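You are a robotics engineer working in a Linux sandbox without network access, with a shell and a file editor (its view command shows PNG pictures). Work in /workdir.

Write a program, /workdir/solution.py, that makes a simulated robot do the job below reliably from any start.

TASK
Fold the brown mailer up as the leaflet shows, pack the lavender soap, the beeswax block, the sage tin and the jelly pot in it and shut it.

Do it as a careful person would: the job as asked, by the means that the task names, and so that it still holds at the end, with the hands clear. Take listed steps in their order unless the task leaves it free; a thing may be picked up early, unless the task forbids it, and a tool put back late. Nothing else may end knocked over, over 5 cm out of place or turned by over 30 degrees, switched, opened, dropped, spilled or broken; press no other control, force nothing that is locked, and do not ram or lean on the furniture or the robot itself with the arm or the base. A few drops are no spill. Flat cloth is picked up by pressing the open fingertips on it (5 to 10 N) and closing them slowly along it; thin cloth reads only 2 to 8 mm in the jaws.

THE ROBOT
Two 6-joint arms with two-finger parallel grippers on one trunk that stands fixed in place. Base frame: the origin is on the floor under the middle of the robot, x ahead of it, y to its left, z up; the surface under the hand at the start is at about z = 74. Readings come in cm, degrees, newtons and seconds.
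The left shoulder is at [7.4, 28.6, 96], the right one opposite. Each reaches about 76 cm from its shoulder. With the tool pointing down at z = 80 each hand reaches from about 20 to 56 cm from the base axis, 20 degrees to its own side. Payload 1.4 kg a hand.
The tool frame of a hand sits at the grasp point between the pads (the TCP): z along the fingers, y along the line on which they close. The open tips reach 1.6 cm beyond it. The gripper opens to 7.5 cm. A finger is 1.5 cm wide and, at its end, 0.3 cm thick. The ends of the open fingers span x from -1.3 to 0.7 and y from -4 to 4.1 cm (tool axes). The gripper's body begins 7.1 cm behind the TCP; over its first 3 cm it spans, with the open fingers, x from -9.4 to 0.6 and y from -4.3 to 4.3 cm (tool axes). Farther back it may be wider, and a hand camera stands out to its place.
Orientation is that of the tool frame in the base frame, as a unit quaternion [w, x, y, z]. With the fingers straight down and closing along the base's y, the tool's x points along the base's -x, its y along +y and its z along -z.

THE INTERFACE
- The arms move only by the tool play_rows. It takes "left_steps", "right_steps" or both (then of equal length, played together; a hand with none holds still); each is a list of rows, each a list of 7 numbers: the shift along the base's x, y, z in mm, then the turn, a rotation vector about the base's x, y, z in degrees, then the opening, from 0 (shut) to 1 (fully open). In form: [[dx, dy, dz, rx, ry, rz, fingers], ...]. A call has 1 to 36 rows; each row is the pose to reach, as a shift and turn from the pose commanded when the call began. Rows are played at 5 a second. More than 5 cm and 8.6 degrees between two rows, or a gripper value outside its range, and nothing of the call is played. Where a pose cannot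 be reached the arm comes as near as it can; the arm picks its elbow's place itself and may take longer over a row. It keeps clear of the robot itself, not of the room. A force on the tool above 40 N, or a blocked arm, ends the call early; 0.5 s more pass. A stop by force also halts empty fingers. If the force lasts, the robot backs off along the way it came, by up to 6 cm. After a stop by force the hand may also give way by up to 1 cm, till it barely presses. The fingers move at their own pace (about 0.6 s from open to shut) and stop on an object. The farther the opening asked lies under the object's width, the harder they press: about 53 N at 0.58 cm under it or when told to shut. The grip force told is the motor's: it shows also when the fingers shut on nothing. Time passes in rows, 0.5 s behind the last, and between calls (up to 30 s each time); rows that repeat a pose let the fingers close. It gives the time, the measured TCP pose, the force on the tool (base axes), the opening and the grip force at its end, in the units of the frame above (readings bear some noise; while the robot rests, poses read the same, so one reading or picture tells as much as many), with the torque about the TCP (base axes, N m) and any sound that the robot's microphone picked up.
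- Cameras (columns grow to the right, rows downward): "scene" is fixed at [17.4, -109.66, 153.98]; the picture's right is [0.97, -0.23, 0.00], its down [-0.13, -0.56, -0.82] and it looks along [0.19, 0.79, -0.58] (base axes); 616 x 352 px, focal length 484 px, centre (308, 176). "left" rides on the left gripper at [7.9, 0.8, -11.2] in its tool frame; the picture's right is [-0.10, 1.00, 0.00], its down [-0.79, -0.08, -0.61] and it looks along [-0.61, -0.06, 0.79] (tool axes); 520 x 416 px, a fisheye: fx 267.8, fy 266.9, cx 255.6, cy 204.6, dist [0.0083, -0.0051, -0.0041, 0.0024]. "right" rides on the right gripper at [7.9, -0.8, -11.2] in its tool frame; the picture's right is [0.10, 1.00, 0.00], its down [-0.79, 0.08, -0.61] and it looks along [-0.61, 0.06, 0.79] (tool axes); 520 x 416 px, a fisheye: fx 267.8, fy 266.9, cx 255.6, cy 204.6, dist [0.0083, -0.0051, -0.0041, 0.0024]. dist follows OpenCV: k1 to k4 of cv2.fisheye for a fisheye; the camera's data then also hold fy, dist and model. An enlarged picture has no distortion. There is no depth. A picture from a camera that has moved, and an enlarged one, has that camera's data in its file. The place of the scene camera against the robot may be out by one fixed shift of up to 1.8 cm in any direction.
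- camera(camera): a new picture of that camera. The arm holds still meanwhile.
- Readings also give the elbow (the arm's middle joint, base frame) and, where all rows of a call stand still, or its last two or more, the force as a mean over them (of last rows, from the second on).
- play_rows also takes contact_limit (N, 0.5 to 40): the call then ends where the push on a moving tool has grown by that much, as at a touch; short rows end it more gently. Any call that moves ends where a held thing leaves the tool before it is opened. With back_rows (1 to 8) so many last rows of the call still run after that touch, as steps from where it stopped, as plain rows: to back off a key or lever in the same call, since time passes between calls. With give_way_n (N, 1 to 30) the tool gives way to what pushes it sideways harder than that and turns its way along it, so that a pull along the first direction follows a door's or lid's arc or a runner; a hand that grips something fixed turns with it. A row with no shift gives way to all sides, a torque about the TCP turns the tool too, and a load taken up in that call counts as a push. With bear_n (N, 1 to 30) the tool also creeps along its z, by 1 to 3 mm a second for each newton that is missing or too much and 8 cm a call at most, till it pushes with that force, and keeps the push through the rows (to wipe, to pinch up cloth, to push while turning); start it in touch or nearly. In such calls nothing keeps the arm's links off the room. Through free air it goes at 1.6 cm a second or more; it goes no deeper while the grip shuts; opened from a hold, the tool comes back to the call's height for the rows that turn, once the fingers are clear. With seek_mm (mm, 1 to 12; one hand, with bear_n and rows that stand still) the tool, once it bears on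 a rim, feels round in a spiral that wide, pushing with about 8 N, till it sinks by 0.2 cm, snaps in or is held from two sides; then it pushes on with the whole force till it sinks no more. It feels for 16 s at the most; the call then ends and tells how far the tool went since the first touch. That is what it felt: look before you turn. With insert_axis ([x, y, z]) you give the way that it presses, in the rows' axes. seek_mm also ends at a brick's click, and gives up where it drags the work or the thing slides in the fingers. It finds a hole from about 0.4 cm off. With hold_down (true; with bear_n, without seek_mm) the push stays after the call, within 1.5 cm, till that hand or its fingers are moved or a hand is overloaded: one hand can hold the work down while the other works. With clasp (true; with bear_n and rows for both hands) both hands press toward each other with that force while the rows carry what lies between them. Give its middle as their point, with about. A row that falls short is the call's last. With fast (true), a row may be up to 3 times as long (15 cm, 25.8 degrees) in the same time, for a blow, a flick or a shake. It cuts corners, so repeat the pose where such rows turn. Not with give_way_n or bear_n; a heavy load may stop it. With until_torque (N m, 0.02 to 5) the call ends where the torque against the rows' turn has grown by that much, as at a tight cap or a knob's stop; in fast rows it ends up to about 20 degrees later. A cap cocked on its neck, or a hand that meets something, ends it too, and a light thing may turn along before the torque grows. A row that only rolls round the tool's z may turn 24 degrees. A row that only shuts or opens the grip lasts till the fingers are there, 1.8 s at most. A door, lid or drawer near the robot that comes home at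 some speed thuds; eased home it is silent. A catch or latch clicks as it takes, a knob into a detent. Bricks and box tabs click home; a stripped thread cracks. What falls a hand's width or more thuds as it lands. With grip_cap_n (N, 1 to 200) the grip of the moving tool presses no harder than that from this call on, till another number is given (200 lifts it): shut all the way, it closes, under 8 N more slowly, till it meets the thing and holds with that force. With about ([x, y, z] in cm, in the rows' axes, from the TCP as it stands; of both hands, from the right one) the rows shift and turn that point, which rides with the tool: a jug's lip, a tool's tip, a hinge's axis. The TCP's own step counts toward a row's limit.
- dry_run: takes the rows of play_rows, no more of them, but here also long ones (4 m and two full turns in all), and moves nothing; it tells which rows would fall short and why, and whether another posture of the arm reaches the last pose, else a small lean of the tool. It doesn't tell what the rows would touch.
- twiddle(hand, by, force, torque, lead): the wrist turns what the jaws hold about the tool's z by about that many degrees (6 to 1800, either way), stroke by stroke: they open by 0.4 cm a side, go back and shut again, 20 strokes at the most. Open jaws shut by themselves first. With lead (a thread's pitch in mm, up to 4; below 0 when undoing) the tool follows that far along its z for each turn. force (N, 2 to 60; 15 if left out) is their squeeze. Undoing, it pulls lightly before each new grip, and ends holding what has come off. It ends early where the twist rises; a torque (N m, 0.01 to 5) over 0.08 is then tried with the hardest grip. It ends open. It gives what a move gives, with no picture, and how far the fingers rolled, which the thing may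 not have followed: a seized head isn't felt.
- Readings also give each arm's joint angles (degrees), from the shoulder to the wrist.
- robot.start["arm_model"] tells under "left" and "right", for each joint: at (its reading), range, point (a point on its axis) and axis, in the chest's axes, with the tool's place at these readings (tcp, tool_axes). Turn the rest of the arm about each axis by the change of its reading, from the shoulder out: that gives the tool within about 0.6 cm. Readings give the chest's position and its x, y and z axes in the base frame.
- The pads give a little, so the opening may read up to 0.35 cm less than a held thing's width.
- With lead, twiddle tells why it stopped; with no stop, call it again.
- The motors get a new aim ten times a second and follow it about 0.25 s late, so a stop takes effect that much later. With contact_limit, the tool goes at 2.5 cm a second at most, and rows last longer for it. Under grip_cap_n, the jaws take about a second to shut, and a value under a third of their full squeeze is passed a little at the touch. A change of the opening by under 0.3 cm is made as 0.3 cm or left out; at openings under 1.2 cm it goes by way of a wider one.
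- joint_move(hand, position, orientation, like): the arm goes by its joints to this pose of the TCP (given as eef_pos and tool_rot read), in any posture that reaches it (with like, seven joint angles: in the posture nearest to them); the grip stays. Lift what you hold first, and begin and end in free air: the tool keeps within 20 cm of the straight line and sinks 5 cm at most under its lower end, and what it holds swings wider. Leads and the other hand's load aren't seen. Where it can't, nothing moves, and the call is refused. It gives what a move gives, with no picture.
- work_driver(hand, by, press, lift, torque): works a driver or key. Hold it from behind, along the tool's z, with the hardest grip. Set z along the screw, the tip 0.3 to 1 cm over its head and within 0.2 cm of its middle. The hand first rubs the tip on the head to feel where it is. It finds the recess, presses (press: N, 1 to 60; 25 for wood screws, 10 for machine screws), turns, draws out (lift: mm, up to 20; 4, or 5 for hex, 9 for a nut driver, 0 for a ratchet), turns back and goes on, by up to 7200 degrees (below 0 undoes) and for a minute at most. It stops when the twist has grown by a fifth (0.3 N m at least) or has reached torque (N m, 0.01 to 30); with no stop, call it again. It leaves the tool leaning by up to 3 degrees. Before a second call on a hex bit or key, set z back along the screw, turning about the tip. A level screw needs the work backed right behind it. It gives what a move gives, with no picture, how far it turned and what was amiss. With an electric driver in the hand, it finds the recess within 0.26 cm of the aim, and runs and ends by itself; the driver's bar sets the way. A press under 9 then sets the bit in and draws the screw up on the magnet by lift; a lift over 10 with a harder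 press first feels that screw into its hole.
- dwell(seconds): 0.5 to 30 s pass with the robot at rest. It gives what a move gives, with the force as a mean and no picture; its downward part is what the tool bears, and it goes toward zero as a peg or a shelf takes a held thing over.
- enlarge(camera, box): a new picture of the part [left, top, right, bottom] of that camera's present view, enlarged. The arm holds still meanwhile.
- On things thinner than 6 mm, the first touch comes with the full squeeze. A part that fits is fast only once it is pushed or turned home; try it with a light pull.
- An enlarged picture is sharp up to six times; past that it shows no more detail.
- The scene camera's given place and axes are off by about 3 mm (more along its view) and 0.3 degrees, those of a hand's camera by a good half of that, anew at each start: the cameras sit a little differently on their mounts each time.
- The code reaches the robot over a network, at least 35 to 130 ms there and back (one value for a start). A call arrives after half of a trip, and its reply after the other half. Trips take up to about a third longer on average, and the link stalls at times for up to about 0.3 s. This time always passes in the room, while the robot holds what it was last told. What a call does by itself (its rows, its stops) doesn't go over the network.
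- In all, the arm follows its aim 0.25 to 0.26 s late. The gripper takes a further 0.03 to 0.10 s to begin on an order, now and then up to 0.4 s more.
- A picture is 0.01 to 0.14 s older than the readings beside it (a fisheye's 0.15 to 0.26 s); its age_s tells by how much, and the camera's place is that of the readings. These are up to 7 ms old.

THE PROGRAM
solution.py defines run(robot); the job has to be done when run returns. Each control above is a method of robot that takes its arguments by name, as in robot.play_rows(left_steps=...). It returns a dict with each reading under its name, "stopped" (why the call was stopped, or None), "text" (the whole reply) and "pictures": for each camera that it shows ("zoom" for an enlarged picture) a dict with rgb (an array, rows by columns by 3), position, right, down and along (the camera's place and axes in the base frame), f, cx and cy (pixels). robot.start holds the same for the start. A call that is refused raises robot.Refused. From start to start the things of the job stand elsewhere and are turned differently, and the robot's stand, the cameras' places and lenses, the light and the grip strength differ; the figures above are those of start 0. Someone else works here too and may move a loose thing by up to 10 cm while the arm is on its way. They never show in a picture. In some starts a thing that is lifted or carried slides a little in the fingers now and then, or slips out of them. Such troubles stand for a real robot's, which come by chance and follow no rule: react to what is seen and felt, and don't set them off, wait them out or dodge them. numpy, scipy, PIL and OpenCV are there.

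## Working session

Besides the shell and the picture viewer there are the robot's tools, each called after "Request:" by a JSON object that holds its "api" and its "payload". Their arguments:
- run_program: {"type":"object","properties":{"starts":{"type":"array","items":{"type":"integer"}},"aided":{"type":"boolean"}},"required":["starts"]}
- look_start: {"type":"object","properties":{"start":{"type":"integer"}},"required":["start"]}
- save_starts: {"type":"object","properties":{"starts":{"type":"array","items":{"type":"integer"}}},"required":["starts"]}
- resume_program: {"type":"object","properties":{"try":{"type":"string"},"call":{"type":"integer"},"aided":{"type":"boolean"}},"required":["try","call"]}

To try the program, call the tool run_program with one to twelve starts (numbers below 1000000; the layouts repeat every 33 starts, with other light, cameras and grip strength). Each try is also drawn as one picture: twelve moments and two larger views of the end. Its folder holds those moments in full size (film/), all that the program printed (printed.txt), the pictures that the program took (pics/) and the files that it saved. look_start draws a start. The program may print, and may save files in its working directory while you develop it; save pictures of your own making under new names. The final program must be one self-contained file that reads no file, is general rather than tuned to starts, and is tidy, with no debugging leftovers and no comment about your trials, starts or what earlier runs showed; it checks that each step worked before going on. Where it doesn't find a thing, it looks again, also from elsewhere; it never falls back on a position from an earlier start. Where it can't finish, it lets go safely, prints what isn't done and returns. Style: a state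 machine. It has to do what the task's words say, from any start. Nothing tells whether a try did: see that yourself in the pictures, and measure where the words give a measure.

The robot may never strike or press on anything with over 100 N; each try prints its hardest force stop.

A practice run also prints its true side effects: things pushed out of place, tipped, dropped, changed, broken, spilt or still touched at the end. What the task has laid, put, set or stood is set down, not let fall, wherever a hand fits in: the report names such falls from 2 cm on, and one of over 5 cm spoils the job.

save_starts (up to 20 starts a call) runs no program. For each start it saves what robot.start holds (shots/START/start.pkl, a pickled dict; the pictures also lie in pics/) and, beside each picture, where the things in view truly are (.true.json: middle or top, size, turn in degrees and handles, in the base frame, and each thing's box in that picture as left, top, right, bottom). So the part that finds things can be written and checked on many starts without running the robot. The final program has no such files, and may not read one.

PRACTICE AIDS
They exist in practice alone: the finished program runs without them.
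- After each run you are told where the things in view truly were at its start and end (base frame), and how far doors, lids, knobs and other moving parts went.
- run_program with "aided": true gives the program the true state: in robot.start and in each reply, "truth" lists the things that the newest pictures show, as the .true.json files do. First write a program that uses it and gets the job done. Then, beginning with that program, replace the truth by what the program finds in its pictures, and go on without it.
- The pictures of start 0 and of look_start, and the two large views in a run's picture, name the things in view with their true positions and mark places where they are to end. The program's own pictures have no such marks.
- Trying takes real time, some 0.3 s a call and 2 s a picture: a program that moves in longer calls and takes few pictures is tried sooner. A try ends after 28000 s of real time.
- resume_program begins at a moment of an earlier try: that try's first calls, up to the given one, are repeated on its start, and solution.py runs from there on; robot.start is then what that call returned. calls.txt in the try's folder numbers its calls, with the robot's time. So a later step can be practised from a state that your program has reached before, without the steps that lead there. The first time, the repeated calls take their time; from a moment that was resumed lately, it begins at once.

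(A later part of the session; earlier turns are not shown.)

```bash
cd /workdir && wc -l dev/src/*.py
```

```text
   190 dev/src/a_geom.py
    87 dev/src/b_kin.py
   217 dev/src/c_fit.py
   205 dev/src/d_world.py
   206 dev/src/e_body.py
   326 dev/src/f_plan.py
   139 dev/src/g_things.py
   173 dev/src/h_look.py
   304 dev/src/i_hands.py
   323 dev/src/j_fold.py
   118 dev/src/k_pack.py
   269 dev/src/l_job.py
  2557 total
```

```bash
cd /workdir/dev && cat src/l_job.py
```

```text
# ---------------------------------------------------------------- the job

TRIES = dict(survey=4, clear=12, back_wall=14, place=5, front_wall=9, ears=12, side_walls=22, wings=10, pack=16, tuck=4, shut=4)


def beyond(point, low, high):
    """How far a point lies outside a rectangle."""
    return np.linalg.norm(point[:2] - np.clip(point[:2], low, high))


def wing_touch(side, holds):
    return Touch(side, 'wing' + SUFFIX[side], (16.5, 10.3 * SIGN[side]), holds, sidelong=True)


def wall_touch(wall, side, holds):
    if wall == 'back':
        return Touch(side, 'lid', (16.0, 8.2 * SIGN[side]), holds, sidelong=True)
    return Touch(side, 'front', (-10.35, (5.5 if holds is FLOOR_SPOTS else -3) * SIGN[side]), holds)


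class Job(Packer):
    """The states of the job. Each does one step towards its goal, measures what came of it and names the next state."""

    def __init__(self, robot):
        super().__init__(robot)
        self.overview, self.prier, self.locked = [], None, set()
        self.nudges, self.parked = set(), {}

    def look_round(self, points):
        return [self.overlook(side, (x, y * SIGN[side], TABLE), 36) for x, y in points for side in SIDES]

    def find_goods(self):
        for points in (SURVEY, WIDER_SURVEY):
            if any(thing.pose is None for thing in self.things):
                self.let_go()
                self.locate_goods(self.look_round(points))
                self.mind()
        missing = [thing.name for thing in self.things if thing.pose is None]
        if missing:
            raise Trouble('not found: ' + ', '.join(missing))

    def gauge(self, side, name):
        """Measures a fold that was just bent."""
        self.watch(side)
        angle = self.inspect(side, name)
        self.most[name] = ELASTIC + angle / KEPT if angle > 3 else 0.0

    def crease(self, name, touches, to, dwell, **options):
        """Folds a crease far over so that it stays, each time a little farther."""
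        side = self.bend(name, touches, to + self.extra[name], dwell, **options)
        self.insist(name)
        return side

    def survey(self):
        shots = self.look_round(SURVEY)
        if not self.locate_mailer(shots[:2], 20, 180) and not self.locate_mailer(shots + self.look_round(WIDER_SURVEY), 20, 180):
            raise Trouble('not found: the mailer')
        self.far_end = self.mailer()[:, 0].max()
        self.overview = shots
        self.locate_goods(shots)
        self.mind()
        self.find_goods()
        return 'clear'

    def prying_cost(self, side, things):
        self.mind(only=things)
        cost = max(self.plan_ear_flick(side).cost, self.plan_pry(side).cost,
                   self.plan_push(wing_touch(side, []), 'back', stages(16, 140, 30), 1.9).cost)
        self.mind()
        return cost

    def elbow_room(self, place):
        """How far a place is from the way of the mailer to the bench, and from the hands there."""
        swept = [apply(inverse(blend(self.belief.box, BENCH, s)), place) for s in np.linspace(0, 1, 8)]
        room = [beyond(point, -half, half) for point in swept for half in np.array([(12.5, 15.3), (6.3, 23.2)])]
        return min(room + [beyond(swept[-1], (-2, -25), (5, 25)), beyond(swept[-1], (-16, -18), (13, 18))])

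    def parking_places(self, thing):
        """Places (mailer frame) on the bare table that are out of the way."""
        s, places = np.sign(thing.pose[1, 3] - self.belief.box[1, 3]), []
        others = [other.pose[:3, 3] for other in self.things if other is not thing and other.pose is not None] + [0 * Z]
        for place in np.array([(x, y * s, TABLE) for x in range(27, 61, 3) for y in range(30, 55, 3)]):
            ring = place + np.vstack([circle(5), circle(12)])
            bare = np.max([sample(view.bare, view.project(apply(inverse(camera), ring))[None])[0] for view, camera in map(self.sight, self.overview)], axis=0)
            near = apply(inverse(self.belief.box), place) * (1, SIGN[self.prier], 1)
            if bare.mean() > 0.9 and cdist([place], others).min() > 9.5 and self.elbow_room(place) > 6 and beyond(near, (4, 10), (27, 29)) > 4:
                places.append(place)
        if not places:
            raise Trouble(f'there is no free place for the {thing.name}')
        places.sort(key=lambda place: np.hypot(place[0] - 42, place[1] - 33 * s) + 0.3 * np.linalg.norm(place - thing.pose[:3, 3]))
        return [inverse(self.belief.box) @ flat_pose(x, y, np.degrees(np.arctan2(y - 30 * s, x - 6))) for x, y, _ in places[:2]]

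    def in_the_way(self, side):
        free = self.prying_cost(side, [])
        return free, [thing for thing in self.things if thing.pose is not self.parked.get(thing.name)
                      and (self.elbow_room(thing.pose[:3, 3]) < 5 or self.prying_cost(side, [thing]) > free + 0.3)]

    def clear(self):
        """Sets aside the goods that lie where the mailer or the hands must go."""
        if not self.carried:
            self.find_goods()
            plans = {side: self.in_the_way(side) for side in ([self.prier] if self.prier else SIDES)}
            self.prier = min(plans, key=lambda side: plans[side][0] + 0.25 * len(plans[side][1]))
            if not plans[self.prier][1]:
                return 'back_wall'
            thing = max(plans[self.prier][1], key=lambda thing: abs(thing.pose[1, 3]))
            self.take_up(thing, self.parking_places(thing))
        thing = self.carried
        self.set_down(self.parking_places(thing))
        self.parked[thing.name] = thing.pose
        return 'clear'

    def back_wall(self):
        side, back = self.prier, self.belief.angles['back']
        ear = 'backear' + SUFFIX[side]
        if back < 12 and self.belief.angles[ear] < 6:
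            self.flick_ear(side)
            self.gauge(side, ear)
            return 'back_wall'
        if back < 12:
            self.pry(side)
        elif back < 30:
            self.bend('back', [wing_touch(side, FLOOR_SPOTS)], 80, 5, off=1.9, force=28)
            self.extra['back'] = 0.0
        elif back < 79:
            side = self.crease('back', [wall_touch('back', hand, flap_spots(OTHER[hand])) for hand in (side, OTHER[side])], 148, 25, off=3, force=28)
        else:
            return 'place'
        self.belief.loosen([ear, 'wing' + SUFFIX[side]], 6)
        self.belief.loosen(['lid'], 2)
        self.gauge(side, 'back')
        return 'back_wall'

    def place(self):
        if np.less(gap(self.belief.box, BENCH), (2.0, 5)).all():
            return 'front_wall'
        side = self.haul(BENCH)
        self.watch(side)
        self.inspect(side, 'back')
        return 'place'

    def front_wall(self):
        front = self.belief.angles['front']
        if front < 30:
            side = OTHER[self.prier]
            self.scoop_front(side)
        elif front < 81:
            side = self.crease('front', [wall_touch('front', side, flap_spots(OTHER[side])) for side in self.free_first()], 148, 25, force=28)
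        else:
            return 'ears'
        self.gauge(side, 'front')
        return 'front_wall'

    def ears(self):
        for side, (wall, u) in itertools.product(self.free_first(), (('front', -8.2), ('back', 8.2))):
            ear = wall + 'ear' + SUFFIX[side]
            if self.belief.angles[ear] < 76:
                self.crease(ear, [Touch(side, ear, (u, 13.5 * SIGN[side]), FLOOR_SPOTS)], 148, 15, force=24)
                self.belief.loosen([wall], 6)
                self.gauge(side, ear)
                return 'ears'
        return 'side_walls'

    def side_walls(self):
        sides = [side for side in self.free_first() if side not in self.locked]
        if not sides:
            return 'wings'
        angles = self.belief.angles
        side = max(sides, key=lambda side: angles['outer' + SUFFIX[side]] > 22)
        outer, wing = 'outer' + SUFFIX[side], 'wing' + SUFFIX[side]
        slack = [wall for wall in ('front', 'back') if angles[wall] < 84 and wall not in self.nudges]
        if angles[wing] > 13:
            self.gauge(self.bend(wing, [Touch(hand, wing, (18.6, 12.8 * SIGN[side]), FLOOR_SPOTS) for hand in (side, OTHER[side])], -28), wing)
        elif slack:
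            self.nudges.add(slack[0])
            self.inspect(self.bend(slack[0], [wall_touch(slack[0], hand, FLOOR_SPOTS) for hand in (side, OTHER[side])], 98), slack[0])
        elif angles[outer] < 22:
            self.raise_flap(side)
            self.gauge(side, outer)
        else:
            self.nudges.clear()
            if self.roll(side) | self.press_home(side):
                self.locked.add(side)
            else:
                self.belief.loosen(flap_of(side), 30)
                self.inspect(side, outer)
        return 'side_walls'

    def wings(self):
        for side in self.free_first():
            wing = 'wing' + SUFFIX[side]
            if self.belief.angles[wing] < 40:
                self.turn_wing(side)
            elif self.belief.angles[wing] < 80:
                side = self.crease(wing, [Touch(hand, wing, (18.6, 12.8 * SIGN[side]), FLOOR_SPOTS) for hand in (side, OTHER[side])], 150, 15)
            else:
                continue
            self.belief.loosen(['lid'], 3)
            self.gauge(side, wing)
            return 'wings'
        return 'pack'

    def packed(self, thing):
        return thing.pose is not None and np.linalg.norm(apply(inverse(self.belief.box), thing.pose[:3, 3])[:2] - SLOTS[thing.name]) < 2.0

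    def pack(self):
        if not self.carried:
            self.find_goods()
            loose = [thing for thing in self.things if not self.packed(thing)]
            if not loose:
                return 'tuck'
            self.take_up(loose[0], [slot_of(loose[0])])
        self.set_down([slot_of(self.carried)])
        return 'pack'

    def tuck(self):
        if self.belief.angles['tuck'] > 35:
            return 'shut'
        self.gauge(self.turn_tuck(), 'tuck')
        return 'tuck'

    def shut(self):
        self.inspect(self.shut_lid(), 'lid')
        return 'done'

    def loosen_hands(self):
        """Stops pushing, lets go of the mailer and draws both hands clear; what is carried stays in the fingers."""
        self.holder = None
        for side in sorted(SIDES, key=lambda side: -self.arms[side].push[2]):
            if side != self.carrier:
                self.anchor(side)
                if side in self.busy:
                    self.grip(side, min(self.arms[side].width + 1.5, OPEN), grip_cap_n=200)
                self.reach_for(side, shifted(drawn_back(self.meant(side), 5), Z))
        self.busy &= {self.carrier}
        for side in SIDES:
            self.retire(side)

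    def recover(self):
        if self.carried:
            self.check_grip()
        self.loosen_hands()
        if self.overview:
            self.doubt()
            shots = [self.overlook(side, self.belief.box[:3, 3], 36, 25) for side in SIDES if side != self.carrier]
            if not any(self.locate_mailer(shots, *reach) for reach in ((0, 0), (10, 30), (20, 180))):
                raise Trouble('not found: the mailer')

    def work(self):
        state, tries, upsets = 'survey', dict.fromkeys(TRIES, 0), 0
        while state != 'done' and tries[state] < TRIES[state] and upsets < 5:
            try:
                if upsets:
                    self.recover()
                tries[state], upsets = tries[state] + 1, 0
                state = getattr(self, state)()
            except (Trouble, self.robot.Refused) as trouble:
                print(f'{state}: {trouble}')
                upsets += 1
        with contextlib.suppress(Trouble, self.robot.Refused):
            self.loosen_hands()
        if state != 'done':
            print('Not done:', ', '.join(list(TRIES)[list(TRIES).index(state):]))


def run(robot):
    Job(robot).work()
```

```bash
cd /workdir/dev && cat src/i_hands.py
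```

```text
# ---------------------------------------------------------------- holding, pushing and pinching card

SUFFIX = {'left': 'L', 'right': 'R'}
MOMENT = dict(front=31, back=31, lid=28, tuck=26, frontear=9, backear=9, wing=17, outer=20)
ELASTIC, KEPT = 14.0, 0.66
UPRIGHT = ATTITUDES[ATTITUDES[:, 2, 2] < -0.7]
SIDELONG = {side: np.array([hand(0 * Z, slanting(ahead, -lean * SIGN[side]), heading(back))[:3, :3]
                            for ahead in range(-20, 51, 10) for lean in (57, 62) for back in (160, 180, 200)]) for side in SIDES}
FLOOR_HALF = np.array([6.15, 9.83])
FLOOR_SPOTS = [(u, v, CARD) for u in (-2.5, 0, 2.5) for v in (-6, -3, 0, 3, 6)]


def rim_spots(side):
    return [(u, 9.55 * SIGN[side], 6.6) for u in (-3, -1, 1, 3)]


def flap_spots(side):
    return [(u, v * SIGN[side], CARD) for u in (-3, -1.5, 0, 1.2) for v in (13, 14.3)]


def crease_of(angles, name):
    T = panel_poses(angles)[name]
    return apply(T, PANELS[name][1]), T[:3, :3] @ PANELS[name][2]


def spot_on(angles, panel, spot, sense=1):
    """A point on a panel's outer face, and the direction of the push that folds it; with sense -1 the inner face."""
    T = panel_poses(angles)[panel]
    return apply(T, [*spot, CARD * (sense < 0)]), sense * T[:3, 2]


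def lever(angles, crease, point, towards):
    origin, axis = crease_of(angles, crease)
    return np.cross(point - origin, towards) @ axis


def tipping(spots, force, way):
    """For each spot that is held down with this force: a cost that grows as a push comes near to tipping or turning the mailer."""
    point, push = apply(way.T, TIP * Z), way.push
    load = force + 1.0 - push[2]
    centre = (force * spots[:, :2] - push[2] * point[:2] + push[:2] * (point[2] - 0.6 * spots[:, 2:])) / load
    turning = np.abs(np.cross(point - spots, push * (1, 1, 0))[:, 2]) / (5 * load)
    margin = (FLOOR_HALF - np.abs(centre)) / np.clip(FLOOR_HALF - np.abs(spots[:, :2]), 0.1, 3.5)
    return penalty(margin.min(axis=1)) * (point[2] > 2) + turning ** 2


def pinching(spots, directions):
    """Poses (flat blank's frame) that pinch the card at these spots, the fingers pointing in these directions."""
    return np.array([hand(np.r_[spot, CARD / 2] + TIP * heading(a), heading(a), heading(a + b))
                     for spot in spots for a in directions for b in (90, -90)])


def stages(first, last, step):
    return np.linspace(first, last, 2 + int(abs(last - first) / step))


def rest_of(most):
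    """The angle to which a crease springs back after it was held for a while at this one."""
    return KEPT * max(most - ELASTIC, 0)


class Touch:
    """A spot on a panel for one hand's shut fingertips to push, and the spots where the other hand may hold the mailer.
    A sidelong finger comes in from the side, under the lid's wing."""

    def __init__(self, side, panel, spot, holds, sidelong=False):
        self.side, self.panel, self.spot, self.holds, self.sidelong = side, panel, spot, holds, sidelong
        self.attitudes = SIDELONG[side] if sidelong else ATTITUDES
        self.spare = ('wing' + SUFFIX[side], 'lid', 'backear' + SUFFIX[side]) if sidelong else ()
        self.sense = 1

    def at(self, angles):
        return spot_on(angles, self.panel, self.spot, self.sense)

    def entry(self, T):
        return shifted(T, (0, (17.5 - abs(self.spot[1])) * SIGN[self.side], 0.6)) if self.sidelong else drawn_back(T, 4.0)


class Hands(Lookout):
    """One hand holds the mailer down while the other pushes or turns a panel. Poses are in the mailer's frame."""

    def __init__(self, robot):
        super().__init__(robot)
        self.holder = None
        self.most, self.extra = dict.fromkeys(NAMES, 0.0), dict.fromkeys(NAMES, 0.0)

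    def insist(self, crease):
        """Has the next attempt at a crease go some degrees farther."""
        self.extra[crease] = min(self.extra[crease] + 6, 12)

    def approach(self, course):
        if course.cost >= AWKWARD:
            raise Trouble(f'the {course.side} hand finds no room')
        self.bring(course.side, course.ways[0])
        self.settle([course.side])
        self.belief.nudged(0.15, 0.5)
        self.watch(course.side)

    def free_first(self):
        return sorted(SIDES, key=lambda side: side == self.holder)

    def plan_hold(self, course, spots, force):
        """How the other hand can press on one of these spots, clear of a course; no stations if it does so already."""
        side = OTHER[course.side]
        surroundings = dict(others=self.swept(course), cloud=self.wake(course))

        def unsteady(places):
            places = np.array(places)
            on_floor = (np.abs(places[:, :2]) < FLOOR_HALF).all(axis=1)
            on_flap = (np.abs(places[:, 0]) < FLOOR_HALF[0]) & (places[:, 2] < 2) & ~on_floor
            return on_floor * np.max([tipping(places, force, way) for way in course.ways], axis=0) + on_flap * (places[:, 0] / 4) ** 2

        if self.holder == side and cdist([self.tip(side)], spots).min() < 2.2:
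            cost = self.awkwardness(side, Station([self.meant(side)], push=-force * Z, dislike=unsteady([self.tip(side)])), **surroundings)[0]
            if cost < 1.2:
                return Course(side, [], [], cost)
        poses = np.vstack([touching(np.array(spot), -Z, UPRIGHT) for spot in spots])
        dislike = 3 * (1 + poses[:, 2, 2]) + np.repeat(unsteady(spots), len(UPRIGHT))
        stations = [Station(poses, push=-force * Z, dislike=dislike), Station(shifted(poses, 3 * Z))]
        return self.plan_rigid(side, stations, **surroundings)

    def touch_down(self, side, T):
        """Lowers the shut fingertips from just above a pose till they rest on the card."""
        self.go({side: shifted(T, 0.7 * Z)}, speed=1.0)
        self.settle([side], 0.15, 2)
        self.go({side: [shifted(T, -0.4 * Z), Way(shifted(T, -0.2 * Z), None, -4 * Z)]}, speed=0.7)

    def bear_down(self, side, force):
        self.go({side: Way(self.here(side), None, -force * Z)})
        self.holder = side
        self.busy.add(side)
        self.check_hold()

    def hold(self, course, force, lying=True):
        """Presses the mailer on the table; lying tells whether it lies flat there already."""
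        if course.cost >= AWKWARD:
            raise Trouble(f'the {course.side} hand finds no place to hold the mailer')
        if course.stations:
            down, above = course.ways
            self.let_go()
            self.bring(course.side, above)
            if lying:
                self.watch(course.side)
            self.touch_down(course.side, down.T)
            if lying:
                self.felt(course.side, TABLE + apply(down.T, TIP * Z)[2] - np.abs(down.T[2, :2]) @ (0.6, 0.3))
            self.bear_down(course.side, force)

    def check_hold(self):
        side = self.holder
        if side and self.meant(side)[2, 3] - self.here(side)[2, 3] > 1.5:
            raise Trouble(f'the {side} hand slid off the mailer')

    def let_go(self):
        if self.holder:
            side, self.holder = self.holder, None
            self.busy.discard(side)
            self.go({side: [self.here(side), shifted(self.here(side), 3 * Z)]}, speed=1.2)

    def choose(self, options, force):
        """Of several (planner of a course, spots to hold), the course and the hold that both hands can do best."""
        plans = []
        for planner, spots in options:
            course = planner()
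            if course.cost < AWKWARD:
                plans.append((course, self.plan_hold(course, spots, force)))
                if max(part.cost for part in plans[-1]) < 1.0:
                    break
        if not plans:
            raise Trouble('the hands find no room')
        return min(plans, key=lambda plan: max(part.cost for part in plan))

    def prepare(self, options, force=18):
        course, hold = self.choose(options, force)
        self.hold(hold, force)
        self.approach(course)
        return course

    def shove(self, side, path, speed=1.0):
        """One hand pushes along its ways while the holder leans against the level part of the push."""
        paths = {side: path}
        if self.holder:
            T, down = self.meant(self.holder), self.arms[self.holder].push[2]
            paths[self.holder] = [Way(T, None, (*(-0.6 * way.push[:2]), down)) for way in path]
        if not self.go(paths, speed=speed):
            raise Trouble(f'the {side} hand was stopped')
        self.check_hold()

    def spring(self, crease, angle, sense=1):
        """The moment (N cm) with which a crease resists at this angle."""
        full = MOMENT[crease.rstrip('LR')]
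        if sense < 0:
            return full * np.clip((self.belief.angles[crease] - 10 - angle) / 40, 0, 1)
        most = max(angle, self.most[crease])
        return full * np.clip((angle - rest_of(most)) / max(most - rest_of(most), 13), 0, 1)

    def creased(self, crease, angle, held=False):
        """Notes how far a crease was bent; gives the angle at which it should come to rest."""
        self.most[crease] = max(self.most[crease], angle - 2 - (0 if held else 0.12 * angle))
        return min(rest_of(self.most[crease]), angle)

    def loaded(self, touch, folds):
        """Fold angles and force as a touch holds the first of these folds; the other creases give."""
        angles, crease = {**self.belief.angles, **folds}, next(iter(folds))
        point, towards = touch.at(angles)
        force = self.spring(crease, angles[crease], touch.sense) / abs(lever(angles, crease, point, towards))
        locked = min(angles['innerL'], angles['innerR']) > 75
        for name in np.array(NAMES)[ANCESTORS[NAMES.index(touch.panel)]]:
            if name not in folds:
                stiffness = 13 if locked and name == 'back' else MOMENT[name.rstrip('LR')] / 11
                angles[name] += np.clip(force * lever(angles, name, point, towards) / stiffness, -11, 11)
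        return angles, force

    def finger_station(self, touch, folds, off=0.0, attitudes=None):
        """A fingertip on its spot, or off cm before it."""
        attitudes = touch.attitudes if attitudes is None else attitudes
        angles, force = ({**self.belief.angles, **folds}, 0) if off else self.loaded(touch, folds)
        point, towards = touch.at(angles)
        point = np.maximum(point - off * towards, (-np.inf, -np.inf, 1.1))
        facing = attitudes[:, :, 2] @ towards
        dislike = (0.15 + 0.04 * force) * np.sqrt(np.maximum(1 - facing ** 2, 0)) + (0.6 if touch.sidelong else 6) * np.maximum(0.15 - facing, 0)
        return Station(touching(point, towards, attitudes), 0, force * towards, angles, touch.spare, dislike)

    def plan_push(self, touch, crease, angles, off):
        """A fingertip's course through these angles of a crease."""
        before = self.finger_station(touch, {crease: angles[0]}, off)
        stations = [Station(touch.entry(before.poses), folds=before.folds), before] + [self.finger_station(touch, {crease: a}) for a in angles]
        course = self.plan_supple(touch.side, stations)
        course.touch = touch
        return course

    def reached(self, touch, crease, angle):
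        """The angle to which the fingertip, as it reads, has pushed a crease that should be at this one."""
        angles = self.loaded(touch, {crease: angle})[0]
        point, towards = touch.at(angles)
        origin, axis = crease_of(angles, crease)
        contact = self.tip(touch.side) + np.abs(towards @ self.here(touch.side)[:3, :2]) @ (0.6, 0.3) * towards
        return angle + angle_about(axis, point - origin, contact - origin)

    def bend(self, crease, touches, to, dwell=0, off=1.2, force=18):
        """Pushes a crease round to an angle by one of these touches; gives the hand that did."""
        first = self.belief.angles[crease]
        angles, sense = stages(first, to, 24), np.sign(to - first)
        for touch in touches:
            touch.sense = sense
        course = self.prepare([(partial(self.plan_push, touch, crease, angles, off), touch.holds) for touch in touches], force)
        side, touch, first = course.side, course.touch, self.belief.angles[crease]

        def way(angle, off=0.0):
            k = np.interp(sense * angle, sense * angles, range(len(angles)))
            i = min(int(k), len(angles) - 2)
            attitude = blend(course.ways[i + 2].T, course.ways[i + 3].T, k - i)[None, :3, :3]
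            return self.finger_station(touch, {crease: angle}, off, attitude).way(0)

        self.go({side: way(first, off)}, speed=1.0)
        self.shove(side, [way(a) for a in stages(first, to, 12)])
        aim = to
        for _ in range(3):
            got = self.reached(touch, crease, to)
            if sense * (to - got) < 3:
                break
            aim += np.clip(1.2 * (to - got), -12, 12)
            self.shove(side, [way(aim)])
        if dwell:
            self.robot.dwell(seconds=dwell)
        if sense > 0:
            rest = self.creased(crease, got, dwell > 0)
        else:
            rest = got + 0.45 * max(first - 16 - got, 0)
            self.most[crease] = min(self.most[crease], ELASTIC + (rest + 16) / KEPT)
        self.shove(side, [way(a) for a in stages(to, rest - 3 * sense, 12)[1:]] + [way(rest - 3 * sense, off)], speed=1.2)
        self.reach_for(side, touch.entry(self.meant(side)))
        self.belief.expect(crease, rest, 7)
        self.belief.nudged(0.3, 1)
        return side

    def plan_twist(self, side, panel, spots, directions, steps, places=None):
        """A pinch on a panel that can stay as it is through these changes of the folds, with the mailer at these places."""
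        grips, angles = pinching(spots, directions), self.belief.angles
        places = places or [None] * len(steps)
        first, last = panel_poses(angles)[panel] @ grips, panel_poses({**angles, **steps[-1]})[panel] @ grips
        stations = ([Station(drawn_back(first, 4.5), 3.0), Station(first, 3.0, spare=(panel,))]
                    + [Station(panel_poses({**angles, **folds})[panel] @ grips, CARD, folds=folds, spare=(panel,), place=place)
                       for folds, place in zip(steps, places)]
                    + [Station(drawn_back(last, 4.0), 2.0, folds=steps[-1], spare=(panel,), place=places[-1])])
        course = self.plan_rigid(side, stations)
        course.panel, course.pinch = panel, grips[course.picks[0]]
        return course

    def twist(self, course, steps):
        self.go({course.side: [panel_poses({**self.belief.angles, **folds})[course.panel] @ course.pinch for folds in steps]}, speed=1.2)

    def seize(self, course):
        self.twist(course, [{}])
        self.settle([course.side], 0.2)
        self.grip(course.side, 0)
        self.busy.add(course.side)

    def release(self, side):
        self.grip(side, 2.0)
        self.busy.discard(side)
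        self.reach_for(side, drawn_back(self.meant(side), 5.0))
```

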